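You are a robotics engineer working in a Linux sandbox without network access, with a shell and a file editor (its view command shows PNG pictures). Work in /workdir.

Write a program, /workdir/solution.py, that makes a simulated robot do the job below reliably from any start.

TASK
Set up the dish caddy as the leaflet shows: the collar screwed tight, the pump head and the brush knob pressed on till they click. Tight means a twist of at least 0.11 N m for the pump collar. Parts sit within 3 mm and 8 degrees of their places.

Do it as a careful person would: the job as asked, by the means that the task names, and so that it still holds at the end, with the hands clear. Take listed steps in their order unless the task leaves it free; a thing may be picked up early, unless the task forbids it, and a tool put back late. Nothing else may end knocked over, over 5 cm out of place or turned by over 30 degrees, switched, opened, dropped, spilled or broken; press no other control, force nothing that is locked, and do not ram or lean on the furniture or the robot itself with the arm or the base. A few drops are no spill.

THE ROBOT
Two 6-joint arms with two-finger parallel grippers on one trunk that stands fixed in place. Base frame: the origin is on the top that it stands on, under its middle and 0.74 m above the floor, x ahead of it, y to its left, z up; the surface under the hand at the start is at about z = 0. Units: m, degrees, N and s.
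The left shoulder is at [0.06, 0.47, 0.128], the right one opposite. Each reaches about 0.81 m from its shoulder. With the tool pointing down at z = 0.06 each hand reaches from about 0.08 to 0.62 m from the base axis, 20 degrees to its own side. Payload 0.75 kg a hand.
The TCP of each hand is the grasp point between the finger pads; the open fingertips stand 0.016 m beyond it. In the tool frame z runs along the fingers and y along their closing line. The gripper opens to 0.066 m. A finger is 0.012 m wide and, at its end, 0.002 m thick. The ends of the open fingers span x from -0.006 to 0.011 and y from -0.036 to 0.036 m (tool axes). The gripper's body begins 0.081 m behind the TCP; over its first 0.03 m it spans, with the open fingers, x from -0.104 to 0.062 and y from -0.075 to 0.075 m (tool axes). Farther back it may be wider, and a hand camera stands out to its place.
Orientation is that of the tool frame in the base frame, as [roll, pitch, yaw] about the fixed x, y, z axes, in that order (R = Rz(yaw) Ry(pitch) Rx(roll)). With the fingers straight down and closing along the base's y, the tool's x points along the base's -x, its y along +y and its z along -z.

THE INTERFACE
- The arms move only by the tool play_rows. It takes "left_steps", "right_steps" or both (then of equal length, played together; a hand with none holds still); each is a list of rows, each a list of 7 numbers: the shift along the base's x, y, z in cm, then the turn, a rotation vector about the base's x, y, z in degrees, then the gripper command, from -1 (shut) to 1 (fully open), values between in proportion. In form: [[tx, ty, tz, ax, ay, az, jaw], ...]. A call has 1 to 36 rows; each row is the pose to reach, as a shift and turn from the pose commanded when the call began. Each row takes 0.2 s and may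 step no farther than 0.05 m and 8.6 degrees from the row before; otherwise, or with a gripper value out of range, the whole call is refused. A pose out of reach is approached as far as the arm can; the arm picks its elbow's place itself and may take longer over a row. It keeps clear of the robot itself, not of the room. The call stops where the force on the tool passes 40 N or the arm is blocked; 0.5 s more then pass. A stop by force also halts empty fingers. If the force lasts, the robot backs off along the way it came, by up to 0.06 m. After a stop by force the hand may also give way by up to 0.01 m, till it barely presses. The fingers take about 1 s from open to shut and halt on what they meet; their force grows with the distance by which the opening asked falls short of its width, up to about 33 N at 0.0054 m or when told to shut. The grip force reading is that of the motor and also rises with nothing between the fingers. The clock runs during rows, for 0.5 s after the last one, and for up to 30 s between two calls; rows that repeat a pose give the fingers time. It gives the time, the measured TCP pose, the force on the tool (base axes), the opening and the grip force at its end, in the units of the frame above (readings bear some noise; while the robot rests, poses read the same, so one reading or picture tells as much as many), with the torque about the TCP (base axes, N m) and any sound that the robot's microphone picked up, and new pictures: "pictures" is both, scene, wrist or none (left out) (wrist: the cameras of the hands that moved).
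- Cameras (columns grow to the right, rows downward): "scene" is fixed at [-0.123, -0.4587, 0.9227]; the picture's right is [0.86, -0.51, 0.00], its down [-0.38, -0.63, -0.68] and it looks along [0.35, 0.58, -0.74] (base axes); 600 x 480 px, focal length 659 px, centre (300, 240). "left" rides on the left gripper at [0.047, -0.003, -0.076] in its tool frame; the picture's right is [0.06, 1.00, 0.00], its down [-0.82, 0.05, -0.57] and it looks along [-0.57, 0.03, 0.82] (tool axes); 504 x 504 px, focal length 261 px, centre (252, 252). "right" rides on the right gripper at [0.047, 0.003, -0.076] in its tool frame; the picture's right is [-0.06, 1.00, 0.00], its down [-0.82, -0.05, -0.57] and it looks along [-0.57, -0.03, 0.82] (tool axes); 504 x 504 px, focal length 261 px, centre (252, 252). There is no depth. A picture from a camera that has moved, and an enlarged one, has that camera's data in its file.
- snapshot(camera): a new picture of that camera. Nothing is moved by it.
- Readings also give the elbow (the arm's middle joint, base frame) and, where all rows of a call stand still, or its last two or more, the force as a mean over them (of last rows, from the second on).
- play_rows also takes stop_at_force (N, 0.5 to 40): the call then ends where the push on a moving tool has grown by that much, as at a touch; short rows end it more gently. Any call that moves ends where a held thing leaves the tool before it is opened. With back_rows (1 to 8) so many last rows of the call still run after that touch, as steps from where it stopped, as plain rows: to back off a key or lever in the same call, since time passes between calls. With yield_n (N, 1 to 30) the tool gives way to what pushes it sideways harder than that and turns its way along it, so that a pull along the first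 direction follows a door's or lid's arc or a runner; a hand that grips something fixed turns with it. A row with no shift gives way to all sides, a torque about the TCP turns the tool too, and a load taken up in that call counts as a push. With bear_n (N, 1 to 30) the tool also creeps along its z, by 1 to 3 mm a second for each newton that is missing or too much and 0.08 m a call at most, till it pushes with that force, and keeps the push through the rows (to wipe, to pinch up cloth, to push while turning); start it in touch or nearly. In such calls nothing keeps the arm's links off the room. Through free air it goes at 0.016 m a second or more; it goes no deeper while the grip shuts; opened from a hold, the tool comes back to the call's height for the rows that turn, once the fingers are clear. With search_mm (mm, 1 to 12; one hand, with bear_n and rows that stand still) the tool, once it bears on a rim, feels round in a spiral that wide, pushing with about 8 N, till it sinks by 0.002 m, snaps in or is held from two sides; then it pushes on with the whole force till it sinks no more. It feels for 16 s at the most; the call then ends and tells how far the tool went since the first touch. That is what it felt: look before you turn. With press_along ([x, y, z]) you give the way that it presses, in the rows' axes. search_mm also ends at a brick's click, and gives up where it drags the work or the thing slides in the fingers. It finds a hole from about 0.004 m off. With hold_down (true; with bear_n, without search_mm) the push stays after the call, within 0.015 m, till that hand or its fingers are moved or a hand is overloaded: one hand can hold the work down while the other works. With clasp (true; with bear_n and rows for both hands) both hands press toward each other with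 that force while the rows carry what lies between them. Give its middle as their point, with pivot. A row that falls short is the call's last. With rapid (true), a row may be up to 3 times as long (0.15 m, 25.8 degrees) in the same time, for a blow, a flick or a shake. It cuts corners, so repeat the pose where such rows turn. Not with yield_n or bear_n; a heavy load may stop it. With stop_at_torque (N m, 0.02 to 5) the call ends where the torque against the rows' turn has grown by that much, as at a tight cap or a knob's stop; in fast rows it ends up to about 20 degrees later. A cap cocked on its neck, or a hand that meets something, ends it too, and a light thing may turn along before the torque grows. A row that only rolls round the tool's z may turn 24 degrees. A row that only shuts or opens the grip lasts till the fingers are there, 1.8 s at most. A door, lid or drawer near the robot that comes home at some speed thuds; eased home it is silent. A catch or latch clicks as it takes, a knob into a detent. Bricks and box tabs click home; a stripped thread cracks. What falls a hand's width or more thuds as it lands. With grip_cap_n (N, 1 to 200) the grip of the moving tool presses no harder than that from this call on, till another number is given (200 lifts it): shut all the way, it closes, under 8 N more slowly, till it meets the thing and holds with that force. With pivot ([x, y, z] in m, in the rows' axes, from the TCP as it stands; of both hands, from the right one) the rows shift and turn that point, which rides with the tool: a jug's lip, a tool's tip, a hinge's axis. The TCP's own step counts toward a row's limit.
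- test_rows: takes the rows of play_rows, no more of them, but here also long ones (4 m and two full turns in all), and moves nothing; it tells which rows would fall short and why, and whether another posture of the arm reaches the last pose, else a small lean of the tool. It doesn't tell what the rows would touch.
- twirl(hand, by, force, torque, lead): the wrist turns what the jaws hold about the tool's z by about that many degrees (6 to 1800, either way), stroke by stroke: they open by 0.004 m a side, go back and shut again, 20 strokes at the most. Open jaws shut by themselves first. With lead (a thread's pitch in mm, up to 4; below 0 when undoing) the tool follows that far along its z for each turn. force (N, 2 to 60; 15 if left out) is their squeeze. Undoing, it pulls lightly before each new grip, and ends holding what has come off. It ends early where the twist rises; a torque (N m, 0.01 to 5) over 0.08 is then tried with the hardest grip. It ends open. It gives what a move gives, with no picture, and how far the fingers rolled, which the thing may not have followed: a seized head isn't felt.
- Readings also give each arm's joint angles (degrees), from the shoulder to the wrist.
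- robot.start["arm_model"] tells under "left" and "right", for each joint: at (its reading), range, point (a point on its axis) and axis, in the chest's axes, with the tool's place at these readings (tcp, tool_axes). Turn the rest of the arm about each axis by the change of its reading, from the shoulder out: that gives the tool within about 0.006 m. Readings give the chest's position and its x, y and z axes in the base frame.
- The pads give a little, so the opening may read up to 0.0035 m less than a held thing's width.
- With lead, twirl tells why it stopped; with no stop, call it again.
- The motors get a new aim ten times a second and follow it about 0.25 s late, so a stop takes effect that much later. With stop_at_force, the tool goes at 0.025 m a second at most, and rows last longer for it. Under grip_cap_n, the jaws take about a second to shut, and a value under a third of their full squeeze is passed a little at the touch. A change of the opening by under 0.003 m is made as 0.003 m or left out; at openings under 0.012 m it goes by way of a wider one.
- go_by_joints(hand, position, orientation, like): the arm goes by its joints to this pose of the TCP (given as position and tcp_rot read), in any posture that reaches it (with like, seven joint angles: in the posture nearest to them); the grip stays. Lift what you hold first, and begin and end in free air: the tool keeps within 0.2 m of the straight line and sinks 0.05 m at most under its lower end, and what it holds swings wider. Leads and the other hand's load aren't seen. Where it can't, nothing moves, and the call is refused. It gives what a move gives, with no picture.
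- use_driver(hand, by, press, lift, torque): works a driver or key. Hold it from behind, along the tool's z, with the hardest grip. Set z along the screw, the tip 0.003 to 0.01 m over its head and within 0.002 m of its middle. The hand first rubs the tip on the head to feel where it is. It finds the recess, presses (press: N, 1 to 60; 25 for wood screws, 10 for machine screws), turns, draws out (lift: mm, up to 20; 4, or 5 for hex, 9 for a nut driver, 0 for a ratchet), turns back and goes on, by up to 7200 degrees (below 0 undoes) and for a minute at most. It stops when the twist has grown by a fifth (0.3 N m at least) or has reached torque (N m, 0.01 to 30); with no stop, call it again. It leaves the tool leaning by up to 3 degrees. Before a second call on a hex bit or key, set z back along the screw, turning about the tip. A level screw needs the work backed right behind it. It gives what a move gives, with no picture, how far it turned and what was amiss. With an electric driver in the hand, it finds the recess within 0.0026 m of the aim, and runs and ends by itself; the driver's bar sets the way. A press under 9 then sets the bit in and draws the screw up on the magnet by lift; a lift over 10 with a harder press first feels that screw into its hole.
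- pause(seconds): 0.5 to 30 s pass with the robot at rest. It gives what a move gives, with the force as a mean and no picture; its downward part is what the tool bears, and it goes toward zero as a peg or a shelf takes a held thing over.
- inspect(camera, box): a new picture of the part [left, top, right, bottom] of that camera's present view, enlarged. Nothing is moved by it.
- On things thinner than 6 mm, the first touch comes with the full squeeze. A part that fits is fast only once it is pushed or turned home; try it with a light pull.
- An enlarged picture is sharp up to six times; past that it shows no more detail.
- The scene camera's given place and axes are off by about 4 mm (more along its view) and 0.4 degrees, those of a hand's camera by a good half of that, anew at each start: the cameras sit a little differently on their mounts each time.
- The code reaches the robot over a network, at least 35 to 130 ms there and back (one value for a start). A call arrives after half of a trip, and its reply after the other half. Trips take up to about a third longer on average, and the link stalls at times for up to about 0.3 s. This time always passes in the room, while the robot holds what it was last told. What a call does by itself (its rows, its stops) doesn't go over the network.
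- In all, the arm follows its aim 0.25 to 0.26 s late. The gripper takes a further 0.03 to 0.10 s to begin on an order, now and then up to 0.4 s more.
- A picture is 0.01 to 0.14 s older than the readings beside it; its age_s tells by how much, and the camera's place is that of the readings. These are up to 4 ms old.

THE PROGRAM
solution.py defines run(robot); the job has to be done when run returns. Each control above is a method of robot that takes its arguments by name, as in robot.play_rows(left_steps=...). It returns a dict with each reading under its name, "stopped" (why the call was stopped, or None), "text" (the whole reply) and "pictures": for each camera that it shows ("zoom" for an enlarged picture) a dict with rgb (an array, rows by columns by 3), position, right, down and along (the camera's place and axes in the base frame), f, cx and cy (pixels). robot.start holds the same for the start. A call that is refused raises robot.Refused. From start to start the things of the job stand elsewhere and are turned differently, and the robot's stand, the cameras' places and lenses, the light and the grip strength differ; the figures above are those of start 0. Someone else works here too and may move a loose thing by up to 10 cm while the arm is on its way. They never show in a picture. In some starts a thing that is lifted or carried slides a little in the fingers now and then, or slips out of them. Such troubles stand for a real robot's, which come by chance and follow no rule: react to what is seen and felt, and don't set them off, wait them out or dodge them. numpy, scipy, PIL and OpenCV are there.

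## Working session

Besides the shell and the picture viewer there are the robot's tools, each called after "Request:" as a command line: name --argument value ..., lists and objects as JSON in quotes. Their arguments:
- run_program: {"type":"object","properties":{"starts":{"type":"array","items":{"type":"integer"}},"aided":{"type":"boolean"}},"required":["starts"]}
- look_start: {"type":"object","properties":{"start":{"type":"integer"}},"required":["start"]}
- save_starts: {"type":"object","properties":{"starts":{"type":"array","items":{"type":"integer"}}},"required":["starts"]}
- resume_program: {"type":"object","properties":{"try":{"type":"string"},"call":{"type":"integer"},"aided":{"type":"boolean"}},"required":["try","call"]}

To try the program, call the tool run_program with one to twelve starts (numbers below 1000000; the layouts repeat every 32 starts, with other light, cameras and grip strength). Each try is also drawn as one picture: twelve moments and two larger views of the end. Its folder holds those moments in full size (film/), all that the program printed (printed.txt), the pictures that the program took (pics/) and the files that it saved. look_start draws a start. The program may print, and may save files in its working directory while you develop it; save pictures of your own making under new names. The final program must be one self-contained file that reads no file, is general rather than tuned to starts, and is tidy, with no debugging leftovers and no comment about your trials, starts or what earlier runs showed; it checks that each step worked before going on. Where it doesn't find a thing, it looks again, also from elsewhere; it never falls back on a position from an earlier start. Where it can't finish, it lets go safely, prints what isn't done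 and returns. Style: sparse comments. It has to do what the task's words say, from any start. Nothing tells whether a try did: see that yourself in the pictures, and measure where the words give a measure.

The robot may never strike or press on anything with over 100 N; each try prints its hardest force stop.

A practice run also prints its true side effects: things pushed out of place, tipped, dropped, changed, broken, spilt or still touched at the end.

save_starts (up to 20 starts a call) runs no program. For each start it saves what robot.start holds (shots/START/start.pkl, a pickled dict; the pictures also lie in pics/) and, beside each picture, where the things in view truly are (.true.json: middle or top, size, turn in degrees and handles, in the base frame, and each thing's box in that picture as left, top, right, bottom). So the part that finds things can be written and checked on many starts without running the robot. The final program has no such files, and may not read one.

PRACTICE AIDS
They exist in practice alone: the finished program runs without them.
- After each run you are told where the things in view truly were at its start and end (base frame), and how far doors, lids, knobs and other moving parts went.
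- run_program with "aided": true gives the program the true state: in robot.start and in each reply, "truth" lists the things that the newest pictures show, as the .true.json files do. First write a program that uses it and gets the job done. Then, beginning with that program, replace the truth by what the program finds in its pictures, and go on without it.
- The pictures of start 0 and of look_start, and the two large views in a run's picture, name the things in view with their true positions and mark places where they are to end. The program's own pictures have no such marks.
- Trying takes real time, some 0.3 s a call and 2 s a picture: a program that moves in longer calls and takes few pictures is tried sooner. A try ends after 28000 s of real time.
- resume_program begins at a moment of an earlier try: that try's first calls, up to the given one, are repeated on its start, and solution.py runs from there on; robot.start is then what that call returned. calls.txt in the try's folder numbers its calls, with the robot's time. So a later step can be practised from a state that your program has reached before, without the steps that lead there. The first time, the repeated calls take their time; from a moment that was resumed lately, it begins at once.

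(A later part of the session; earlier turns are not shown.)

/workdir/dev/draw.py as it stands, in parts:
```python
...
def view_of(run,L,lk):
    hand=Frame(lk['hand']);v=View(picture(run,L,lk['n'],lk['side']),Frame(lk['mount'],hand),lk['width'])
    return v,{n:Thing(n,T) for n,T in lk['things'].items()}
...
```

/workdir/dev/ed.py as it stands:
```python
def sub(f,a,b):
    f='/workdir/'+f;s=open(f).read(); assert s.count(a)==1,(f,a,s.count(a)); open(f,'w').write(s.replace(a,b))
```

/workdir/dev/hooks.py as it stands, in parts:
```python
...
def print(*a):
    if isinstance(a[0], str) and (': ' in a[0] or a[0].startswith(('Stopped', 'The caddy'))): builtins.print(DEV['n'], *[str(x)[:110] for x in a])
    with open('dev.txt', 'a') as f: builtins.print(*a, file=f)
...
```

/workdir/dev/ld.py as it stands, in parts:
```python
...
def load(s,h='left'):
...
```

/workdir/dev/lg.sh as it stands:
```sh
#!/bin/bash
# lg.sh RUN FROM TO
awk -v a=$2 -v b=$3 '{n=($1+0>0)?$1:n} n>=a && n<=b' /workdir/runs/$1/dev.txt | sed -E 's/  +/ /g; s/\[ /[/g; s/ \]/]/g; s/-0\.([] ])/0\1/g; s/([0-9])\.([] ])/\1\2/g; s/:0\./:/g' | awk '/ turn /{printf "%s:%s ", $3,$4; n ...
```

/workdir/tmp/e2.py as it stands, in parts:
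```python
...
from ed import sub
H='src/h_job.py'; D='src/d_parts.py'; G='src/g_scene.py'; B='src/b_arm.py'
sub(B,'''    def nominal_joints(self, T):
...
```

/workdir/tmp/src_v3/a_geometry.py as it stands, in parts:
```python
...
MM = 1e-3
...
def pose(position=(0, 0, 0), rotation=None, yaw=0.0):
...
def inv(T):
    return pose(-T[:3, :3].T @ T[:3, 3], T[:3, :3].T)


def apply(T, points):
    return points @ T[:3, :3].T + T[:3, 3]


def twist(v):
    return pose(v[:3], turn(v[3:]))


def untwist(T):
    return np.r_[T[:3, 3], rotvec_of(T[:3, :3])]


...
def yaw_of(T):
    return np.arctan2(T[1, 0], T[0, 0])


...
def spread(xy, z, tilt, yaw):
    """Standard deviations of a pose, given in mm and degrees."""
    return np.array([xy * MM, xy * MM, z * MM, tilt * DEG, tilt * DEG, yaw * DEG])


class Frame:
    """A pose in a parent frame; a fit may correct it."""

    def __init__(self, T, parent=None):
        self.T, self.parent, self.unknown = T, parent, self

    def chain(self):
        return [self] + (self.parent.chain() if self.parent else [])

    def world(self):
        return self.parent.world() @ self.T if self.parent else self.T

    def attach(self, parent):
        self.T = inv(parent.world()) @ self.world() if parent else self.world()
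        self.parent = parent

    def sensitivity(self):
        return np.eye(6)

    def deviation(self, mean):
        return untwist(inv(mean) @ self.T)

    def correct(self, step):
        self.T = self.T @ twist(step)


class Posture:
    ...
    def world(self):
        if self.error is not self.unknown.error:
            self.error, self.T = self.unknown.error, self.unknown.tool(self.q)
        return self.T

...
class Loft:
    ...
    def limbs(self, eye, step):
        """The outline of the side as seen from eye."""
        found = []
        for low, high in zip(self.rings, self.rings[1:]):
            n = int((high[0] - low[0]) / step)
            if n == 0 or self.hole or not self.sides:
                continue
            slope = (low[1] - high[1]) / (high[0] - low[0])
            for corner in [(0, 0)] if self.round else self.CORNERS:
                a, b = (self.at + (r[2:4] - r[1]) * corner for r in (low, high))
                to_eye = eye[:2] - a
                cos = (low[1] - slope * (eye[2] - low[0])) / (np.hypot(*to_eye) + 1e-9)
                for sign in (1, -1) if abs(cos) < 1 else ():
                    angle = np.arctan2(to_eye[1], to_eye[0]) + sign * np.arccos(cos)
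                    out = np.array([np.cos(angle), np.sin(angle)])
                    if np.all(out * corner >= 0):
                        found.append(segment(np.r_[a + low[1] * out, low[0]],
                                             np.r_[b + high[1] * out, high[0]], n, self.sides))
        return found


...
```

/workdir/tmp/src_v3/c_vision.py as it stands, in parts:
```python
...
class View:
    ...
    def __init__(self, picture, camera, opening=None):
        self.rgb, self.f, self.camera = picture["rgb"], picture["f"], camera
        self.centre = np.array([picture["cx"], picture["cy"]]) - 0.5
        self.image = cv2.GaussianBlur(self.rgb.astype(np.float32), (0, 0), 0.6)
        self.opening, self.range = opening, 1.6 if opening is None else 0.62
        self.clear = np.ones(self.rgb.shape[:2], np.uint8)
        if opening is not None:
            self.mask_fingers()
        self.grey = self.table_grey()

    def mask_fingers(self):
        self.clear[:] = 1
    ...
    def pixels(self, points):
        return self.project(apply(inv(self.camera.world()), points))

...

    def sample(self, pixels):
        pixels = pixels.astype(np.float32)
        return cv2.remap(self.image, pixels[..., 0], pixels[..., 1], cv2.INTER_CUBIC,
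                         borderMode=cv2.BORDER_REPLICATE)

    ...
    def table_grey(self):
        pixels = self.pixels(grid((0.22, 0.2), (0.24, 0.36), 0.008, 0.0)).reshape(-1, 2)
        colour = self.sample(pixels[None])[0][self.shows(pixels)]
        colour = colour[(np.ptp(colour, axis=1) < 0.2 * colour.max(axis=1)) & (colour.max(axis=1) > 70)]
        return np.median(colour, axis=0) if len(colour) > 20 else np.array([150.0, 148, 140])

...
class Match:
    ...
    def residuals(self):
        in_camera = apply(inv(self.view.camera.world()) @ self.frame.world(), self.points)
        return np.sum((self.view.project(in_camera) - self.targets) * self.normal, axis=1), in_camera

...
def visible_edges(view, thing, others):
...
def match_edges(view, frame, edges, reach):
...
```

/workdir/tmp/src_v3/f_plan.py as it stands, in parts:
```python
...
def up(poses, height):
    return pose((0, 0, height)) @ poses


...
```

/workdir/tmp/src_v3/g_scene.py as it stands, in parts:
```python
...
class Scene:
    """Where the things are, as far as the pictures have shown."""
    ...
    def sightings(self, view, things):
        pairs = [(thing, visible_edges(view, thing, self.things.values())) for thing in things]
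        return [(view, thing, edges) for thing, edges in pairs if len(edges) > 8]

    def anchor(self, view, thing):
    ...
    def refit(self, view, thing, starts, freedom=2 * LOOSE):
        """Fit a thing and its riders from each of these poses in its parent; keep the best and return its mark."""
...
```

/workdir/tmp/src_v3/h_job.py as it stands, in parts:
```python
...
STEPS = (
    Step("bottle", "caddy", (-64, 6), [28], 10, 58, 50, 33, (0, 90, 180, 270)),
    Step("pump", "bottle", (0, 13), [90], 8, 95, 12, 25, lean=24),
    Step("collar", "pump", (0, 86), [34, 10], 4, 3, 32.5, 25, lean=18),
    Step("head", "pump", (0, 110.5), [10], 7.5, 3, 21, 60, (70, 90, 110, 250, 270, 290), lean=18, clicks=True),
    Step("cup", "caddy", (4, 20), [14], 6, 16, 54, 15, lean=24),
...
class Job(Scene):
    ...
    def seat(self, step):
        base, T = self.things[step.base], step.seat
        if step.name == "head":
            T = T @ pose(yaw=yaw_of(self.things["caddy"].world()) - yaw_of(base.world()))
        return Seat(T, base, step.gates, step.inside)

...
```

```bash
cd /workdir; python3 - <<'E'
import pickle,numpy as np,glob
for r in sorted(glob.glob('runs/01[89]*')):
    try: L=pickle.load(open(r+'/log.pkl','rb'))
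    except Exception as e: print(r,e); continue
    d=L['calls'][0][2]
    print(r, d['left_position'], d['left_joint angles'], '|', d['right_position'], d['right_joint angles'])
L=pickle.load(open('runs/019_start103/log.pkl','rb'))
for c in L['calls'][1:]:
    print(c[0], c[2]['text'][:900])
    print(np.array(c[1].get('right_steps',[]))[::4])
E
ls runs/019_start103 runs/019_start103/*
```

```text
runs/018_start101 [0.2552, 0.385, 0.3282] [23.5, -24.2, 0.0, 94.3, 0.0, 110.1, 23.5] | [0.3961, -0.4694, 0.2045] [0.1, -3.9, 0.0, 99.0, 0.0, 85.4, 0.1]
runs/018_start102 [0.2802, 0.3117, 0.3312] [35.8, -13.3, 0.0, 84.4, -0.1, 109.4, 35.7] | [0.29, 0.0021, 0.2201] [64.0, 44.7, 0.0, 21.6, 0.1, 114.5, 63.9]
runs/018_start103 [0.2732, 0.4034, 0.3496] [17.3, -20.7, 0.0, 87.2, 0.0, 113.9, 17.3] | [0.2901, 0.0066, 0.2161] [64.2, 50.2, 0.0, 11.6, 0.0, 119.3, 64.1]
runs/018_start104 [0.3455, 0.4017, 0.2491] [13.4, -12.0, 0.0, 99.1, 0.1, 93.4, 13.3] | [0.3955, -0.4711, 0.2047] [-0.1, -3.9, 0.0, 99.1, -0.1, 85.4, -0.2]
runs/018_start108 [0.3865, 0.4384, 0.2792] [5.6, -4.8, 0.0, 85.8, -0.1, 99.6, 5.5] | [0.3961, -0.4692, 0.2049] [0.0, -3.9, 0.0, 99.0, 0.2, 85.4, -0.1]
runs/018_start128 [0.3366, 0.4165, 0.3165] [11.0, -12.2, 0.0, 86.3, 0.0, 106.4, 11.0] | [0.3958, -0.47, 0.2042] [0.0, -3.8, 0.0, 99.1, -0.1, 85.4, 0.1]
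runs/019_start103 [0.2732, 0.4034, 0.3496] [17.3, -20.7, 0.0, 87.2, 0.0, 113.9, 17.3] | [0.2901, 0.0066, 0.2161] [64.2, 50.2, 0.0, 11.6, 0.0, 119.3, 64.1]
runs/019_start105 [0.2846, 0.3774, 0.2825] [22.4, -20.8, 0.0, 100.7, 0.0, 100.5, 22.5] | [0.3959, -0.4697, 0.2047] [0.1, -3.9, 0.0, 99.0, -0.1, 85.5, -0.2]
runs/019_start106 [0.3124, 0.3447, 0.3296] [26.3, -11.4, 0.0, 82.8, 0.1, 109.1, 26.2] | [0.3957, -0.4701, 0.2041] [0.1, -3.8, 0.0, 99.1, -0.2, 85.4, 0.0]
runs/019_start107 [0.3264, 0.4801, 0.2976] [-2.2, -16.0, 0.0, 93.6, 0.0, 102.8, -2.2] | [0.3962, -0.4701, 0.205] [0.0, -3.9, 0.0, 99.0, -0.1, 85.4, -0.3]
runs/019_start109 [0.3075, 0.4224, 0.3114] [11.0, -17.9, 0.0, 92.6, -0.1, 105.8, 10.9] | [0.3958, -0.4694, 0.2052] [0.0, -4.0, 0.0, 99.0, 0.2, 85.4, 0.0]
runs/019_start110 [0.2984, 0.3603, 0.2646] [24.7, -17.7, 0.0, 101.5, -0.1, 96.6, 24.6] | [0.3959, -0.4698, 0.2047] [0.1, -3.9, 0.0, 99.0, -0.1, 85.4, 0.0]
runs/019_start111 [0.3375, 0.3969, 0.2432] [14.8, -13.3, 0.0, 101.5, -0.1, 92.3, 14.8] | [0.3957, -0.4693, 0.2049] [0.1, -3.9, 0.0, 99.1, 0.1, 85.4, -0.2]
runs/019_start112 [0.3015, 0.3911, 0.2788] [18.2, -18.8, 0.0, 99.7, -0.1, 99.6, 18.1] | [0.3963, -0.4696, 0.2046] [0.0, -3.9, 0.0, 99.0, 0.2, 85.4, -0.3]
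runs/019_start113 [0.3503, 0.4219, 0.2584] [9.5, -11.8, 0.0, 97.1, -0.1, 95.2, 9.4] | [0.3959, -0.4701, 0.2043] [0.1, -3.8, 0.0, 99.1, -0.1, 85.4, -0.2]
runs/019_start114 [0.3442, 0.3722, 0.2632] [19.1, -10.5, 0.0, 95.0, -0.1, 96.0, 18.9] | [0.2894, -0.0171, 0.2198] [63.1, 35.2, 0.0, 39.1, 0.0, 106.5, 63.0]
runs/019_start115 [0.3393, 0.4736, 0.3205] [-0.6, -12.4, 0.0, 85.6, -0.2, 107.3, -0.6] | [0.3963, -0.47, 0.2045] [0.1, -3.9, 0.0, 99.0, -0.1, 85.4, 0.1]
runs/019_start116 [0.2793, 0.3126, 0.3539] [35.8, -11.9, 0.0, 78.3, -0.1, 114.0, 35.7] | [0.2898, -0.0138, 0.2199] [63.2, 36.4, 0.0, 37.0, 0.1, 107.4, 63.1]
play_rows time_s: 7.9
left_position: [0.2731, 0.4034, 0.35]
left_tcp_rot: [179.9, -0.3, -179.9]
left_force: [-1.4, -0.5, -2.8]
left_torque: [-0.01, -0.18, 0.05]
left_gripper_width: 0.0661
left_grasp_force: 0.1
left_joint angles: [17.3, -20.7, 0.0, 87.2, 0.0, 113.9, 17.3]
left_elbow: [0.0123, 0.485, 0.4302]
right_position: [0.448, -0.1816, 0.3351]
right_tcp_rot: [173.3, 7.6, 179.5]
right_force: [-7.4, -6.9, -8.2]
right_torque: [-0.26, 0.26, -0.05]
right_gripper_width: 0.0661
right_grasp_force: 0.1
right_joint angles: [36.3, 41.9, 0.0, 1.0, 1.1, 127.1, 37.0]
right_elbow: [0.2571, -0.325, 0.312]
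right joints allow a turn about the tool's z of: [0.0, 0.0]
chest position: [0.0001, -0.0001, 0.128]
chest axes: [[1.0, 0.0, 0.0], [0.0, 1.0, 0.0], [0.0, 0.0, 1.0]]
stops so far: 1
stopped in row 34 (right hand): the arm was blocked; the commanded pose is now the measured one
[[-5.24000e-02 -1.08700e-01  8.23000e-01  8.65800e-01 -4.17800e-01
   1.00000e-04  1.00000e+00]
 [ 4.10000e-02  8.41000e-02  2.99210e+00  4.92350e+00 -2.37560e+00
   2.60000e-03  1.00000e+00]
 [-9.72000e-02 -2.04500e-01  7.62310e+00  1.38260e+01 -6.67260e+00
   8.30000e-03  1.00000e+00]
 [ 7.01240e+00 -9.71010e+00  9.43560e+00  1.02690e+01 -7.81620e+00
   1.35000e-02  1.00000e+00]
 [ 1.10795e+01 -2.19538e+01  1.05102e+01  6.07860e+00 -7.22450e+00
   1.10000e-03  1.00000e+00]
 [ 1.08325e+01 -3.35363e+01  1.06059e+01  3.04840e+00 -5.41240e+00
  -2.62000e-02  1.00000e+00]
 [ 7.83080e+00 -4.18827e+01  9.90010e+00  1.49170e+00 -3.17560e+00
  -5.94000e-02  1.00000e+00]
 [ 4.76380e+00 -4.63904e+01  9.02790e+00  1.03010e+00 -1.49320e+00
  -8.55000e-02  1.00000e+00]
 [ 3.53790e+00 -4.77437e+01  8.64640e+00  9.81300e-01 -8.89000e-01
  -9.52000e-02  1.00000e+00]]
play_rows time_s: 10.5
left_position: [0.3314, 0.4698, 0.2971]
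left_tcp_rot: [179.9, -0.7, -179.8]
left_force: [-1.3, -0.1, 3.8]
left_torque: [0.06, 0.34, 0.05]
left_gripper_width: 0.0661
left_grasp_force: 0.0
left_joint angles: [0.1, -14.8, 0.0, 92.6, -0.1, 102.9, 0.2]
left_elbow: [0.0407, 0.4701, 0.433]
right_position: [0.4481, -0.1815, 0.3348]
right_tcp_rot: [173.4, 7.6, 179.5]
right_force: [-5.6, -4.1, -6.6]
right_torque: [-0.21, 0.22, -0.07]
right_gripper_width: 0.0661
right_grasp_force: 0.1
right_joint angles: [36.3, 41.8, 0.0, 1.1, 1.1, 127.1, 37.0]
right_elbow: [0.2571, -0.325, 0.312]
left joints allow a turn about the tool's z of: [170.0, -170.0]
chest position: [0.0001, -0.0001, 0.128]
chest axes: [[1.0, 0.0, 0.0], [0.0, 1.0, 0.0], [0.0, 0.0, 1.0]]
stops so far: 1
[]
runs/019_start103/calls.txt
runs/019_start103/dev.txt
runs/019_start103/film.png
runs/019_start103/log.pkl
runs/019_start103/printed.txt
runs/019_start103/solution.py

runs/019_start103:
calls.txt
dev.txt
film
film.png
log.pkl
pics
printed.txt
solution.py

runs/019_start103/film:
00_0s.png
01_0s.png
02_0s.png
03_8s.png
04_8s.png
05_8s.png
06_8s.png
07_8s.png
08_8s.png
09_11s.png
10_11s.png
11_11s.png

runs/019_start103/pics:
000_left.json
000_left.png
000_right.json
000_right.png
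000_scene.json
000_scene.png
```

```bash
cd /workdir; cat dev/held.py | head -50; python3 dev/held.py 018 019 2>&1 | tail -40; grep -h "relay?" runs/01[89]*/dev.txt | cut -c1-100
```

```text
"""held.py RUNPAT...: in-hand error (tool axes, mm) at the looks over the seat, and number of offers"""
import sys,pickle,glob,re,numpy as np
sys.path.insert(0,'/workdir/src')
from h_job import *
res={};tries={}
for pat in sys.argv[1:]:
  for d in sorted(glob.glob(f'/workdir/runs/{pat}*')):
    L=pickle.load(open(d+'/log.pkl','rb'));seen=set()
    txt=open(d+'/dev.txt').read().split('\n');off={int(l.split()[0]) for l in txt if ' offer ' in l}
    name=None
    for l in txt:
        if ' plan ' in l: name=l.split()[2]
        if 'rests at' in l: tries.setdefault(name,{}).setdefault(d,0);tries[name][d]+=1
    for lk in L['looks']:
        n,tr=lk['held'],lk['truth']
        if lk['n'] in off and n in tr and 'caddy' in tr and n not in seen and 'caddy' in lk['marks']:
            seen.add(n);T=lk['things'][n];c=np.array([0,-.0123 if n=='head' else 0,tr[n]['size'][2]/2])
            e=apply(T,c)-lk['things']['caddy'][:3,3]-tr[n]['centre']+(*tr['caddy']['centre'][:2],0)
            res.setdefault(n,[]).append(np.r_[(lk['hand'][:3,:3].T@e)[:2]/MM,e[2]/MM,lk['marks'].get(n,0)*100])
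np.set_printoptions(precision=1,suppress=True,linewidth=200)
for n,v in res.items():
    v=np.array(v);print(n,len(v),'mean',v.mean(0),'sd',v.std(0),'min',v.min(0),'max',v.max(0),'tries',''.join(map(str,tries[n].values())))
bottle 16 mean [-0.5 -0.2  1.7 60. ] sd [ 0.8  1.9  5.5 15.4] min [-2.4 -7.3 -1.1 18.8] max [ 1.1  1.8 17.9 75.2] tries 1111111112111111
pump 16 mean [-0.6  0.3 -1.6 75. ] sd [0.8 0.5 1.8 4.8] min [-3.  -1.2 -6.  66.5] max [ 0.4  0.9  0.3 82.1] tries 1111111115111111
collar 16 mean [-0.7  0.2 -0.2 59.3] sd [0.6 0.4 0.4 5. ] min [-1.8 -0.8 -0.7 49.1] max [ 0.4  1.1  0.6 69.7] tries 1111111111111111
head 15 mean [ 0.3  0.2  0.6 62.6] sd [1.2 0.5 0.7 6.5] min [-1.6 -0.7 -1.  45.9] max [ 2.6  0.7  1.6 71.7] tries 611111211111111
cup 15 mean [ 0.5 -0.1  0.2 72.4] sd [0.4 0.7 0.2 6.9] min [-0.1 -2.3 -0.2 53.7] max [ 1.3  0.9  0.5 80.9] tries 112111111111111
brush 15 mean [ 0.3  0.  -0.1 70.4] sd [0.6 0.3 0.6 8. ] min [-0.6 -0.6 -1.3 55.7] max [ 1.3  0.7  1.  83. ] tries 211111111111111
knob 15 mean [ 0.8  0.1  0.7 82.2] sd [0.4 0.5 0.4 6.9] min [ 0.1 -0.9  0.1 70.1] max [ 1.6  0.8  1.5 94.5] tries 111121112111111
basket 14 mean [ 0.2 -0.1  0.2 80.5] sd [0.8 0.4 0.5 7.5] min [-1.3 -0.7 -0.6 56.5] max [ 1.4  0.9  1.4 88.8] tries 11121111112112
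sponge 14 mean [ 1.6 -0.3  1.4 83.8] sd [1.3 0.4 0.9 4.5] min [-0.7 -1.1  0.2 73.4] max [ 5.   0.2  4.  91.4] tries 11121111112141
217 relay? 6.6 4.7 left [340.  80.]
348 relay? inf 2.5 right [160.   0.]
276 relay? inf 4.3 left [200. 100.]
213 relay? 4.6 4.2 left [120.  80.]
288 relay? 4.7 3.6 left [180. 100.]
301 relay? inf 3.3 right [180.  60.]
369 relay? 7.3 2.6 right [160.   0.]
299 relay? 4.2 3.4 left [120. 140.]
```

```bash
cd /workdir; cat dev/sits.py dev/draw.py dev/crop.py dev/study.py; cat runs/019_start106/printed.txt | head -20
```

```text
import sys,re;sys.path.insert(0,'/workdir/dev')
from draw import *
from h_job import *
S={s.name:s for s in STEPS};res={}
for d in sorted(glob.glob('/workdir/runs/018*')):
    run=d.split('/')[-1];L=pickle.load(open(d+'/log.pkl','rb'))
    for l in open(d+'/dev.txt'):
        if 'sits?' not in l: continue
        n,_,name=l.split()[:3];lk=[k for k in L['looks'] if k['n']==int(n)][0]
        v,things=view_of(run,L,lk);sc=Scene.__new__(Scene);sc.things=things;t=things[name];W=t.T
        base=things[S[name].base];t.attach(base);home=S[name].seat@pose(yaw=yaw_of(t.T));home[2,3]=t.T[2,3] if name=='collar' else home[2,3]
        play=spread(2,.3,.5,2) if name in('brush','sponge') else spread(.5,.3,.7,1.5);o=[]
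        for dz in (0,-.005):
            h=up(home,dz);t.T=h
            m1=sc.refit(v,t,[up(h,z) for z in (.005,.01,.016,.028)],LOOSE);t.T=h
            m0=sc.refit(v,t,[h],play);o+=[f'{m0*100:.0f}/{m1*100:.0f}']
            if dz==0 and name in('brush','sponge'):
                tr=lk['truth'];b=S[name].base
                if b in tr: o+=[str(np.round((t.world()[:2,3]-base.world()[:2,3])/MM,1))+str(np.round(np.subtract(tr[name]['centre'],tr[b]['centre'])[:2]/MM))]
        res.setdefault(name,[]).append(' '.join(o))
for k,v in res.items(): print(k,' | '.join(v))
import sys,pickle,json,glob;sys.path.insert(0,'/workdir/src');sys.path.insert(0,'/workdir/dev')
from g_scene import *
from PIL import Image
from mont import mont
np.set_printoptions(precision=2,suppress=True,linewidth=200)
def looks(run):
    L=pickle.load(open(f'/workdir/runs/{run}/log.pkl','rb'))
    pics={}
    for f in glob.glob(f'/workdir/runs/{run}/pics/*.json'):
        if 'true' in f: continue
        j=json.load(open(f));pics[tuple(np.round(j['position'],4))+tuple(np.round(j['right'],3))]=f,j
    return L,pics
def picture(run,L,n,side='left'):
    off=L['n']-(len(L['calls'])-1)
    p=dict(L['calls'][n-off][2]['pictures'][side]);best=None
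    for f in glob.glob(f'/workdir/runs/{run}/pics/*_{side}.json'):
        j=json.load(open(f));k=int(f.split('/')[-1][:3])
        d=np.abs(np.r_[np.subtract(j['position'],p['position']),np.subtract(j['right'],p['right'])]).sum()+1e-5*abs(k-n)
        if best is None or d<best[0]: best=d,f
    p['rgb']=np.array(Image.open(best[1].replace('.json','.png')).convert('RGB'));return p
def view_of(run,L,lk):
    hand=Frame(lk['hand']);v=View(picture(run,L,lk['n'],lk['side']),Frame(lk['mount'],hand),lk['width'])
    return v,{n:Thing(n,T) for n,T in lk['things'].items()}
def overlay(v,things,s=2,mask=True):
    im=cv2.resize(v.rgb,None,fx=s,fy=s,interpolation=cv2.INTER_CUBIC)
    if mask:
        cs,_=cv2.findContours(cv2.resize(v.clear,None,fx=s,fy=s),cv2.RETR_LIST,cv2.CHAIN_APPROX_NONE);cv2.drawContours(im,cs,-1,(255,255,0),1)
    for t in things.values():
        e=visible_edges(v,t,things.values())
        for p in v.pixels(apply(t.world(),e[:,:3])): cv2.circle(im,tuple(np.round((p+.5)*s-.5).astype(int)),1,(255,0,0),-1)
    return im
if __name__=='__main__':
    run=sys.argv[1];L=pickle.load(open(f'/workdir/runs/{run}/log.pkl','rb'));ims=[]
    for n in map(int,sys.argv[2:]):
        lk=min(L['looks'],key=lambda l:abs(l['n']-n));im=overlay(*view_of(run,L,lk));cv2.putText(im,str(lk['n']),(5,30),0,1,(0,0,255),2);ims.append(im)
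    mont(ims,'/workdir/tmp/m.png',min(len(ims),3 if len(ims)>4 else 2),(.5 if len(ims)>4 else .7) if len(ims)>1 else 1)
"""crop.py RUN name n...: overlay cropped round a thing"""
import sys;sys.path.insert(0,'/workdir/dev')
from draw import *
run,name=sys.argv[1:3];L=pickle.load(open(f'/workdir/runs/{run}/log.pkl','rb'));ims=[]
for n in map(int,sys.argv[3:]):
    lk=min(L['looks'],key=lambda l:abs(l['n']-n));v,th=view_of(run,L,lk);t=th[name]
    p=v.pixels(apply(t.world(),t.shape.skin));c=(p.min(0)+p.max(0))/2;h=int(np.ptp(p,axis=0).max()*.65)+5
    im=cv2.getRectSubPix(overlay(v,th,4),(8*h,8*h),tuple(map(float,c*4)));im=cv2.resize(im,(480,480),interpolation=cv2.INTER_AREA)
    cv2.putText(im,str(lk['n']),(5,30),0,1,(0,0,255),2);ims.append(im)
mont(ims,'/workdir/tmp/m.png',min(len(ims),3),1)
import sys,pickle,time;sys.path.insert(0,'../src')
import h_job;from h_job import *
from lay import things,NAME
h_job.dev_note=lambda *a:None
for s in map(int,sys.argv[1:]) if len(sys.argv)>1 else range(32):
    st=pickle.load(open(f'../shots/{s}/start.pkl','rb'));job=Job(type('R',(),dict(start=st)));d=things(s)
    for n,t in d.items():
        if n in NAME:
            job.things[NAME[n]]=Thing(NAME[n],pose((*t['centre'][:2],0),yaw=t['yaw']*DEG))
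    miss=[n for n in PARTS if n not in job.things]
    if 'holder' in job.things: job.things['pump']=Thing('pump',IN_HOLDER,job.things['holder'])
    foot=max(.467,max(t.world()[0,3] for t in job.things.values())+.05)
    job.fixtures+=[leaflet_fixture(foot,.2),leaflet_fixture(foot,-.24)]
    o=f'{s} ';t0=time.time()
    for step in STEPS:
        if step.name not in job.things: job.things[step.name]=Thing(step.name,step.seat,job.things[step.base]);o+=f'({step.name}) ';continue
        seat=job.seat(step);p=job.plan(job.left,step,seat);o+=f'{step.name[:3]} {p.cost:.1f}/{p.info[3]:.0f}'
        if p.cost>EASY and step.name!='pump':
            c,arm,sp=min(job.relays(step),key=lambda r:r[0],default=(np.inf,None,None))
            if c<p.cost or not np.isfinite(c): o+=f'[{c:.1f}{arm and arm.side[0].upper()}]'
        o+=' ';t=job.things[step.name];t.parent=seat.parent;t.T=t.home=seat.T
    print(o,round(time.time()-t0),flush=True)
374 basket: stopped in row 4 (left hand): the held thing left the tool; the commanded pose is now the measured one
391 basket: stopped in row 9 (left hand): the held thing left the tool; the commanded pose is now the measured one
419 basket: it doesn't show clearly
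446 basket: it doesn't show clearly
473 basket: it doesn't show clearly
500 basket: it doesn't show clearly
503 Stopped: the basket could not be fitted
505 Not done: basket, sponge
```

```bash
cd /workdir; cat dev/rd.py; sh dev/lg.sh 019_start106 15 50 130; sh dev/lg.sh 019_start106 362 393 130; grep -n "slide" runs/01[89]*/dev.txt | awk '{gsub(/[][]/," "); m=0; for(i=4;i<=9;i++){v=$i<0?-$i:$i; if(v>m)m=v}; if(m>4.5) print}' | sed -E 's/ +/ /g' | cut -c6-90
```

```text
import sys,pickle,numpy as np
np.set_printoptions(precision=1,suppress=True,linewidth=200)
from dims2 import NAME
L=pickle.load(open(f'/workdir/runs/{sys.argv[1]}/log.pkl','rb'));off=L['n']-(len(L['calls'])-1);names=sys.argv[4:]
for n in range(int(sys.argv[2]),int(sys.argv[3])+1):
    name,kw,r=L['calls'][n-off];s='left' if 'left_steps' in kw else 'right';rows=kw[s+'_steps']
    tr=' '.join(f"{NAME[t['name']]}{(np.array(t['centre'])*1e3).astype(int)}y{t['yaw']:.0f}t{t['tilt']}" for t in r.get('truth',[]) if NAME.get(t['name']) in names) if 'pictures' in kw else ''
    print(n,s[0],len(rows),np.array(rows[-1])*[10,10,10,1,1,1,33]+[0,0,0,0,0,0,33],kw.get('grip_cap_n',''),'->',np.array(r[s+'_position'])*1e3,np.array(r[s+'_force']),r[s+'_gripper_width'],r.get('heard',''),tr)
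23 gauged 7 of 8
23 found cup 81 [220.3 270.5]
23 found head 77 [389.1 -41.8]
23 found holder 73 [314.2 341.3]
23 found sponge 70 [214.9 40.5]
23 found collar 70 [229.6 369.6]
23 found knob 69 [241.4 -37]
23 found brush 68 [148.2 172.8]
23 found basket 66 [253.4 145.5]
23 found bottle 62 [365.3 435.2]
error [-0.3 0.4 -0.2 -1.4 0.8 0.8 0 0.1 0.6 0.1 -0.3 0 -0.3 -0.1 0 0.1 -0.1 0] cpu 28
leaflets [array([598.5, 214]), array([604.5, -248]), array([552.5, 650])]
caddy[-6.9 -5.8] cup[-5.6 -3.6] head[2.9 -6.9] holder[-3.9 -5.4] pump[-3.9 -5.4] sponge[-8.7 -3.6] collar[-4.4 -3.8] knob[-9.8 -4.
23 plan bottle [0.2 270 90 0]
26 look holder:78 pump:66 bottle:76 [-0.1 0 0.7 0.2 0 0] 
32 gripped 49.0 23.6
33 look holder:66 bottle:63 [0 0 0.5 0.1 0.1 0] 
33 in hand [0 -0.4 0.4 0 0 0.3]
36 look caddy:77 bottle:32 [0 0 -0.1 0 0 0] held err [0.8 -2.1 26.1] tilt 2.0/5
36 slide 30 [0 0 0 0 0 0]
41 look caddy:77 bottle:19 [0 0 -0.1 0.1 0 0] held err [-0.8 -6.5 17.9] tilt 2.0/14
41 offer 32.0 [-2.4 -12.3 7.5]
46 look caddy:70 bottle:24 [0 -0.1 0 0 0 0] held err [-0.2 -3.5 13.1] tilt 0.5/10
46 offer 32.0 [0.1 -1.8 4.6]
362 opened 65.9 aside 0.4
364 look caddy:82 cup:74 head:47 collar:56 knob:61 brush:63 basket:76 bottle:71 [-0.1 0 0.4 0.1 -0.1 0] 
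364 sits? knob 63 60 [0 0 0.1 0 0.1 0]
364 off centre brush 1.1
364 plan basket [0.7 90 90 -6]
366 look caddy:87 cup:65 sponge:78 basket:84 [0.1 0 0.5 0 0 0] 
372 gripped 37.4 12.7
373 look caddy:93 sponge:81 basket:75 [-0.2 0 1.5 0 0.1 0] held err [0.6 0.7 -0.4] tilt 0.3/0
373 in hand [-0.4 -0.5 0.1 -0.2 0.4 0.1]
374 STOPPED stopped in row 4 (left hand): the held thing left the tool; the commanded pose is now the measured one
basket: stopped in row 4 (left hand): the held thing left the tool; the commanded pose is now the measured one
378 off centre brush 1.1
378 plan basket [0.7 90 90 -6]
380 look caddy:88 cup:72 sponge:78 basket:82 [0 -0.1 0.5 0 0 0] 
388 gripped 37.4 14.0
389 look caddy:94 sponge:82 basket:75 [-0.2 0 1.2 0 0.1 0] held err [0.1 0.7 -0.8] tilt 0.3/0
389 in hand [-0.2 1 -1.1 0.4 0 0]
391 STOPPED stopped in row 9 (left hand): the held thing left the tool; the commanded pose is now the measured one
basket: stopped in row 9 (left hand): the held thing left the tool; the commanded pose is now the measured one
019_start106/dev.txt:152:226 slide 51 -2.5 -0.3 7. -0.5 -11. 0.2 
019_start110/dev.txt:34:60 slide 44 0.3 0.1 8.7 0. -0.7 -0.3 
019_start111/dev.txt:150:205 slide 67 -4.2 0.1 5. 0.7 10.9 -1.3 
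019_start114/dev.txt:150:221 slide 52 -1.9 0. 3.2 -0.5 -6. 0. 
019_start115/dev.txt:157:210 slide 58 -1.3 -0.3 6.9 0.2 -1.5 -0.3 
019_start115/dev.txt:288:384 slide 53 12.6 0.2 -1.8 -0.6 -38.6 0.1 
```

```bash
cd /workdir; sh dev/lg.sh 019_start110 76 260 120 | grep -v " down \| press " | head -90; grep -h "sits?" runs/019*/dev.txt | awk '{a[$3]=a[$3]" "$4"/"$5} END{for(k in a)print k,a[k]}'
```

```text
77 look caddy:78 bottle:69 basket:59 cup:84 [0.1 0 0.4 0 -0.1 0] 
77 sits? bottle 60 65 [-0.4 0.2 -0.2 0.1 0.9 0.3]
77 plan pump [0.2 315 285 0]
79 look knob:84 holder:79 pump:46 [0.1 0 0.5 -0.1 0.1 0] 
85 gripped 10.9 19.6
86 look knob:85 holder:82 pump:69 [0 0.1 -0.1 0 -0.1 0] 
86 in hand [0.3 0.2 0.8 0.2 -0.1 0]
89 look caddy:84 pump:64 bottle:69 basket:88 cup:44 [0 -0.1 0.3 -0.1 0 0] held err [0.5 -2 -1.5] tilt 0.4/0
89 slide 68 [-2.5 0 3.8 0.1 2 0]
91 look caddy:81 pump:66 bottle:71 basket:76 cup:42 [0 0 0.1 -0.1 0.1 0] held err [0.1 -3.2 -4.7] tilt 1.2/2
91 offer 94.0 [-0.6 0.6 -0.7]
106 look caddy:73 pump:58 bottle:57 cup:76 [0 0.1 0.2 -0.1 0 0] held err [0.3 -4.7 -3.1] tilt 1.1/0
106 slide 77 [2.3 -0.2 -3.4 0 1.6 0]
106 rests at -5.6 0.1
108 opened 43.7 aside 0.1
110 look caddy:74 pump:41 bottle:54 basket:52 cup:49 [0 -0.1 0.6 -0.1 -0.1 0] 
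110 sits? pump 41 57 [-0.1 0.2 0.1 -0.2 -0.5 0]
112 look caddy:80 head:62 pump:24 bottle:66 basket:72 [-0.2 0.2 0.2 0 0.1 0] 
112 sits? pump 25 44 [0 0 0 0 0 0]
115 look caddy:82 head:73 pump:41 bottle:69 basket:83 cup:37 [-0.3 0.3 0.3 0 0 0] 
115 sits? pump 43 48 [-0.1 0.1 0.1 0 -0.3 0]
pump: it doesn't sit right
118 plan pump [0.2 330 300 0]
120 look caddy:79 pump:57 bottle:64 basket:84 cup:34 [-0.1 -0.2 0.1 0 -0.1 0] 
126 gripped 10.6 19.7
127 look caddy:80 pump:62 bottle:61 cup:26 [0 0 0.3 -0.1 -0.1 0] held err [-0.8 -1.7 3] tilt 1.0/0
127 in hand [-1.1 -0.1 -2.4 -0.3 0.1 0]
130 look caddy:87 pump:56 bottle:67 basket:59 cup:34 [0 -0.1 0.3 0 -0.1 0] held err [-0.6 -0.7 0.9] tilt 0.6/1
130 slide 67 [-1.4 0 2.8 0.1 1.6 0]
132 look caddy:86 pump:67 bottle:70 basket:65 cup:34 [0.1 -0.1 0.2 -0.1 -0.1 0] held err [-0.7 -1.4 -1.7] tilt 0.7/1
132 offer 94.0 [-0.1 -0.6 -0.7]
146 look caddy:82 pump:70 bottle:56 cup:23 [-0.1 0.1 0.2 0 -0.1 0] held err [-0.5 -1.9 0] tilt 0.4/0
146 slide 73 [-0.1 0 0 -0.1 0.4 0]
146 rests at -2.2 0.1
148 opened 43.7 aside -0.2
150 look caddy:82 pump:42 bottle:75 basket:91 cup:33 [-0.1 0.1 0.2 0 0 0] 
150 sits? pump 43 60 [-0.1 0.1 0.1 -0.2 -0.1 0]
152 look caddy:82 head:63 pump:35 bottle:64 basket:80 cup:37 [-0.2 0.1 0.3 0 0.1 0] 
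152 sits? pump 36 48 [-0.1 0 0.2 -0.2 -0.2 0]
155 look caddy:81 head:77 pump:40 bottle:77 basket:69 cup:36 [-0.2 0.1 0 0 0 0] 
155 sits? pump 40 47 [0 0.1 0.1 0.1 -0.2 0]
pump: it doesn't sit right
158 plan pump [0.2 330 300 0]
160 look caddy:77 pump:56 bottle:63 basket:95 cup:32 [0 -0.1 0.3 -0.1 -0.1 0] 
166 gripped 10.6 20.6
167 look caddy:81 pump:72 bottle:62 cup:27 [0 0 0.4 -0.1 -0.1 0] held err [0 -1.3 1.9] tilt 0.8/0
167 in hand [-0.6 0.3 -2.9 0 0 -0.1]
170 look caddy:83 pump:67 bottle:69 basket:55 cup:32 [-0.2 -0.1 0.6 -0.1 -0.1 0] held err [-0.8 -0.9 0.7] tilt 1.5/1
170 slide 72 [-0.7 0.1 1.2 0.1 1.2 0]
172 look caddy:83 pump:66 bottle:72 basket:66 cup:30 [0 0 0.3 -0.1 -0.1 0] held err [-0.7 -1.3 -1.6] tilt 0.4/1
172 offer 94.0 [0.2 -1.1 0.4]
175 look caddy:84 pump:68 bottle:69 basket:63 cup:31 [-0.1 0.1 0.4 -0.1 -0.1 0] held err [-0.7 -1.3 -1.8] tilt 0.6/1
175 offer 94.0 [0.9 -0.2 0.2]
177 look caddy:83 pump:67 bottle:70 basket:63 cup:30 [-0.1 0.1 0.3 -0.1 0 0] held err [-0.7 -1.2 -1.7] tilt 0.7/1
177 offer 94.0 [-0.2 0.2 0.3]
191 look caddy:83 pump:76 bottle:73 cup:28 [0.1 0.2 -0.2 0 0 0] held err [-1 -1.2 0.4] tilt 0.7/0
191 slide 78 [-0.1 0 0.2 -0.1 0.4 0]
191 rests at -1.9 0.3
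193 opened 43.7 aside 0.4
195 look caddy:79 pump:39 bottle:74 basket:92 cup:23 [0 0.2 0 0.1 0 0] 
195 sits? pump 39 55 [-0.1 0.1 0.1 -0.1 -0.1 0]
197 look caddy:81 head:55 pump:26 bottle:67 basket:82 cup:14 [-0.2 0.2 0.1 0 0.2 0] 
197 sits? pump 28 44 [0 0 0 0 0 0]
200 look caddy:82 head:77 pump:39 bottle:61 basket:77 cup:37 [-0.2 0 -0.1 -0.1 0 0] 
200 sits? pump 39 47 [0 0 0.1 0 -0.3 0]
pump: it doesn't sit right
203 plan pump [0.2 330 285 0]
205 look caddy:77 pump:57 bottle:61 basket:94 cup:28 [-0.1 0 0.2 -0.1 -0.1 0] 
210 gripped 10.6 22.8
211 look caddy:82 pump:68 bottle:74 cup:26 [-0.1 0.1 0 0.1 0 0] held err [0 -1.6 2.1] tilt 0.6/0
211 in hand [-0.8 -0.4 -2.4 -0.2 0.5 0.2]
214 look caddy:83 pump:70 bottle:73 basket:86 cup:33 [0.2 0 0.1 -0.1 0 0] held err [-0.3 -1.3 0.8] tilt 0.8/1
214 slide 71 [-0.5 0.1 0.9 0.1 0.5 0]
217 look caddy:82 pump:74 bottle:70 basket:87 cup:35 [0 -0.1 0.3 -0.1 0 0] held err [0.3 -1.7 -1.1] tilt 0.4/0
217 offer 94.0 [0.1 0 -0.1]
230 look caddy:83 pump:84 bottle:50 cup:29 [0.1 0.1 -0.2 0.1 0 0] held err [0.3 -1 0.2] tilt 0.5/0
230 slide 85 [0 0 0 -0.1 0.1 0]
230 rests at -0.9 0.2
232 opened 43.7 aside 0.3
234 look caddy:85 pump:40 bottle:55 basket:53 cup:31 [0.1 0.1 0.3 0 0 0] 
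234 sits? pump 40 57 [-0.2 0.1 0.1 0 -0.5 0]
236 look caddy:79 head:61 pump:25 bottle:64 basket:75 cup:47 [-0.1 0.2 0.2 0 0.2 0] 
236 sits? pump 26 43 [0 0 0 0 0 0]
239 look caddy:78 head:77 pump:44 bottle:56 basket:76 cup:37 [-0.2 -0.1 0.2 -0.1 -0.1 0] 
239 sits? pump 44 52 [-0.1 0 0.1 0 -0.4 0]
pump: it doesn't sit right
242 plan pump [0.2 345 285 0]
244 look caddy:76 pump:56 bottle:68 basket:93 cup:33 [0 -0.1 0 -0.1 -0.1 0] 
249 gripped 10.6 24.6
250 look caddy:79 pump:68 bottle:75 cup:26 [-0.1 0.1 0 0 0 0] held err [0.1 -1.3 2.1] tilt 0.8/0
basket  70/81 93/87 92/73 87/71 91/73 75/78 86/51 74/74 84/54
pump  79/68 66/72 83/80 72/63 41/57 25/44 43/48 43/60 36/48 40/47 39/55 28/44 39/47 40/57 26/43 44/52 36/53 40/54 46/50 69/75 79/81 76/81 63/72 67/76 73/73
sponge  88/88 79/75 70/65 78/77 81/64 75/63 67/52 81/77 77/76
knob  88/79 63/60 69/75 87/86 71/78 72/69 62/64 81/81 62/54 74/76
cup  85/85 73/69 85/86 89/52 79/79 89/89 83/83 77/77 78/77 85/85
brush  79/64 64/56 75/62 73/56 68/62 80/63 83/51 72/63 74/58 73/57
head  51/59 55/56 66/68 43/68 57/67 73/73 71/72 66/62 60/61 42/47 70/71 58/71 54/34
bottle  76/73 71/70 79/77 74/70 60/65 67/65 72/69 77/77 67/52 59/63 71/69
collar  83/81 78/79 69/69 71/70 76/75 78/72 83/81 76/73 77/76 77/77 74/72 73/72 80/79 82/80 73/70 78/79 75/75 72/67 71/70 69/69 82/80 79/79
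```

```bash
cd /workdir/dev; cat > bloom.py <<'E'
import sys;sys.path.insert(0,'/workdir/dev')
from draw import *
rows=[]
for d in sorted(glob.glob('/workdir/runs/019*')):
    run=d.split('/')[-1];L=pickle.load(open(d+'/log.pkl','rb'));loc=[]
    for lk in L['looks'][::5]:
        v,th=view_of(run,L,lk)
        for n in ('pump','head','cup','basket'):
            if lk['marks'].get(n,0)<.3: continue
            e=visible_edges(v,th[n],th.values())
            if len(e)<5: continue
            m=match_edges(v,th[n],e,2.5);r=m.residuals()[0]
            a,b=(v.sample((m.targets+s*2.5*m.normal)[None])[0].mean(1) for s in(1,-1))
            # residual>0: model lies on + side of the found edge
            loc+=list(np.c_[np.maximum(a,b),np.abs(a-b),r*np.sign(a-b),m.weight,np.full(len(r),v.grey.mean()),np.full(len(r),('pump','head','cup','basket').index(n))])
    rows+=loc
    if loc: loc=np.array(loc);print(run,'grey',np.median(loc[:,4]).round(),'sat',(loc[:,0]>248).mean().round(2),'flat',((loc[:,0]>248)&(loc[:,1]<8)).mean().round(2))
R=np.array(rows);np.save('../tmp/bloom.npy',R)
for lo,hi in((100,180),(180,220),(220,240),(240,250),(250,260)):
    print(lo,hi,[ (len(x),round(float(np.median(x[:,2])),2)) for c0,c1 in((10,40),(40,90),(90,255)) for x in [R[(R[:,0]>=lo)&(R[:,0]<hi)&(R[:,1]>c0)&(R[:,1]<=c1)&(R[:,3]>.3)]] if len(x)])
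E
python3 bloom.py; python3 crop.py 019_start110 pump 110 112 115
```

```text
019_start105 grey 188.0 sat 0.09 flat 0.0
019_start106 grey 165.0 sat 0.05 flat 0.01
019_start107 grey 139.0 sat 0.0 flat 0.0
019_start109 grey 170.0 sat 0.0 flat 0.0
019_start110 grey 211.0 sat 0.44 flat 0.06
019_start111 grey 157.0 sat 0.01 flat 0.0
019_start112 grey 147.0 sat 0.0 flat 0.0
019_start113 grey 164.0 sat 0.03 flat 0.0
019_start114 grey 175.0 sat 0.0 flat 0.0
019_start115 grey 137.0 sat 0.0 flat 0.0
019_start116 grey 158.0 sat 0.0 flat 0.0
100 180 [(2360, -0.03), (3364, 0.01), (1609, 0.06)]
180 220 [(954, -0.03), (2574, 0.03), (3852, 0.03)]
220 240 [(206, -0.02), (884, 0.11), (1121, 0.11)]
240 250 [(98, 0.1), (165, -0.02), (302, 0.06)]
250 260 [(391, 0.33), (722, 0.01), (465, 0.2)]
```

View /workdir/tmp/m.png

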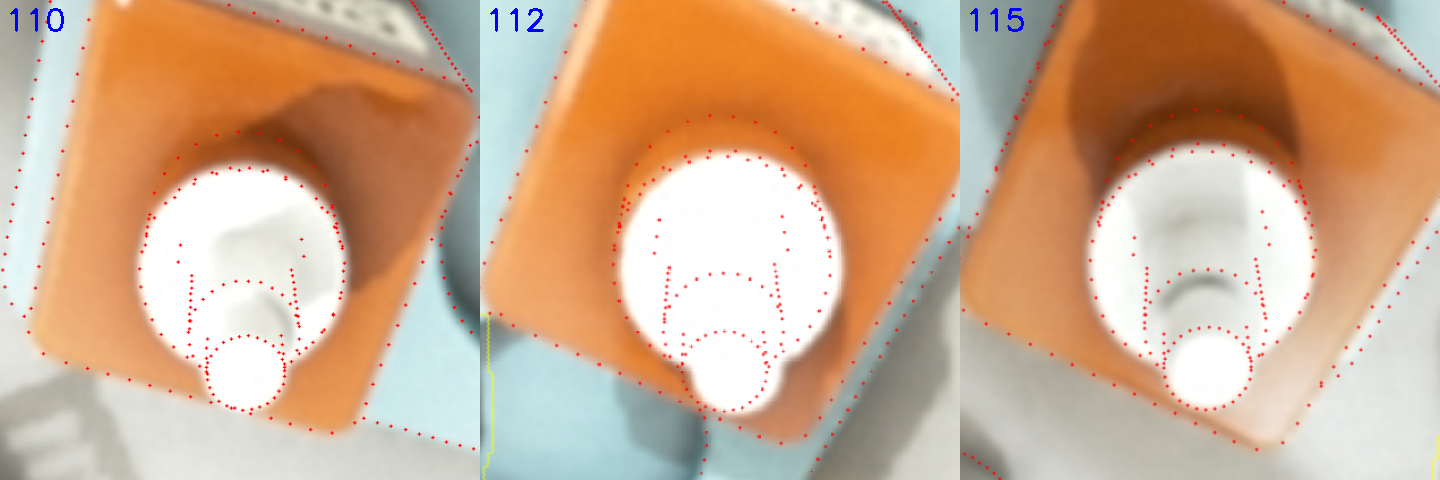

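```bash
cd /workdir; cat > tmp/e1.py <<'E'
import sys;sys.path.insert(0,'/workdir/dev')
from ed import sub
# pivot
sub('src/a_geometry.py','''    """A pose in a parent frame; a fit may correct it."""

    def __init__(self, T, parent=None):
        self.T, self.parent, self.unknown = T, parent, self
''','''    """A pose in a parent frame; a fit may correct it, along and about the axes of its pivot."""

    def __init__(self, T, parent=None):
        self.T, self.parent, self.unknown, self.pivot = T, parent, self, np.eye(4)
''')
sub('src/a_geometry.py','''        self.parent = parent

    def sensitivity(self):
        return np.eye(6)

    def deviation(self, mean):
        return untwist(inv(mean) @ self.T)

    def correct(self, step):
        self.T = self.T @ twist(step)
''','''        self.parent, self.pivot = parent, np.eye(4)

    def sensitivity(self):
        R, p = self.pivot[:3, :3], self.pivot[:3, 3]
        return np.block([[R, np.cross(p, R.T).T], [0 * R, R]])

    def deviation(self, mean):
        return untwist(inv(mean @ self.pivot) @ self.T @ self.pivot)

    def correct(self, step):
        self.T = self.T @ self.pivot @ twist(step) @ inv(self.pivot)
''')
# glare
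sub('src/c_vision.py','''        self.grey = self.table_grey()
''','''        self.grey = self.table_grey()
        self.glare = cv2.erode(self.image.min(axis=2), np.ones((5, 5))) > 232
''')
sub('src/c_vision.py','''    def sample(self, pixels):''','''    def dazzled(self, pixels):
        return self.glare[tuple(np.round(pixels).astype(int).T[::-1])]

    def sample(self, pixels):''')
sub('src/g_scene.py','''        pairs = [(thing, visible_edges(view, thing, self.things.values())) for thing in things]
        return [(view, thing, edges) for thing, edges in pairs if len(edges) > 8]
''','''        found = []
        for thing in things:
            edges = visible_edges(view, thing, self.things.values())
            edges = edges[~view.dazzled(view.pixels(apply(thing.world(), edges[:, :3])))]
            if len(edges) > 8:
                found.append((view, thing, edges))
        return found
''')
E
python3 tmp/e1.py; cd dev; cat > sits.py <<'E'
import sys,re;sys.path.insert(0,'/workdir/dev')
from draw import *
from h_job import *
S={s.name:s for s in STEPS};res={}
for d in sorted(glob.glob('/workdir/runs/019*')):
    run=d.split('/')[-1];L=pickle.load(open(d+'/log.pkl','rb'))
    for l in open(d+'/dev.txt'):
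        if 'sits?' not in l: continue
        n,_,name=l.split()[:3];lk=[k for k in L['looks'] if k['n']==int(n)][0]
        v,things=view_of(run,L,lk);sc=Scene.__new__(Scene);sc.things=things;t=things[name];W=t.T
        base=things[S[name].base];t.attach(base);home=S[name].seat@pose(yaw=yaw_of(t.T));home[2,3]=t.T[2,3] if name=='collar' else home[2,3]
        if name in('brush','sponge'): home[:2,3]=t.T[:2,3]
        play=spread(1.2,.3,.5,2) if name in('brush','sponge') else spread(.5,.3,.7,1.5);o=[]
        for dz in (0,-.006):
            h=up(home,dz);t.T=h
            m1=sc.refit(v,t,[up(h,z) for z in (.005,.01,.016,.028)],spread(.4,1.5,.8,1.5));lift=t.T[2,3]-h[2,3];t.T=h
            m0=sc.refit(v,t,[h],play);o+=[m0*100,m1*100,lift/MM]
        res.setdefault(name,[]).append(o)
np.set_printoptions(precision=0,linewidth=220)
for k,v in res.items():
    v=np.array(v);print(k,'seated',np.sort(v[:,0])[:5],'true',' '.join(f'{b-a:.0f}@{c:.0f}' for a,b,c in v[:,:3] if c>3 and b-a>-5),'| raised',' '.join(f'{b-a:.0f}@{c:.0f}' for a,b,c in v[:14,3:]))
E
python3 sits.py
```

```text
bottle seated [59. 61. 66. 67. 70.] true  | raised 39@6 23@6 34@6 34@6 32@5 35@5 33@6 37@6 32@6 34@5 34@6
pump seated [42. 44. 46. 48. 48.] true 6@4 11@4 22@4 7@3 20@4 8@3 12@3 18@4 18@4 11@3 12@4 18@4 9@3 20@4 13@4 7@3 6@3 9@3 9@4 | raised 27@7 16@7 24@7 23@7 23@9 7@10 12@7 17@10 12@9 12@9 12@10 9@10 7@9 15@10
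collar seated [69. 70. 71. 72. 73.] true  | raised 43@6 38@6 24@6 33@6 30@6 40@6 36@6 23@6 36@6 47@6 28@6 42@7 32@6 42@7
head seated [42. 43. 51. 53. 55.] true 26@9 7@5 12@3 | raised -2@7 16@6 25@6 24@15 21@8 30@6 24@6 11@5 32@6 1@6 21@6 28@7 24@6
cup seated [73. 76. 78. 79. 83.] true  | raised 42@6 31@6 41@6 57@6 41@6 46@6 43@6 33@6 45@6 41@6
brush seated [65. 72. 74. 75. 75.] true  | raised 29@6 24@7 29@7 24@6 25@6 34@6 55@6 23@6 25@6 -5@14
knob seated [60. 61. 62. 69. 71.] true -3@5 5@6 4@4 -4@7 1@6 2@6 | raised 46@6 16@7 26@8 52@7 21@8 27@9 30@8 43@7 32@8 21@11
basket seated [70. 73. 76. 84. 86.] true  | raised 6@6 57@6 29@6 28@6 22@6 22@6 53@6 19@6 18@6
sponge seated [67. 74. 78. 78. 78.] true -4@6 | raised 39@6 26@7 28@7 36@6 51@7 28@6 40@6 37@6 30@6
```

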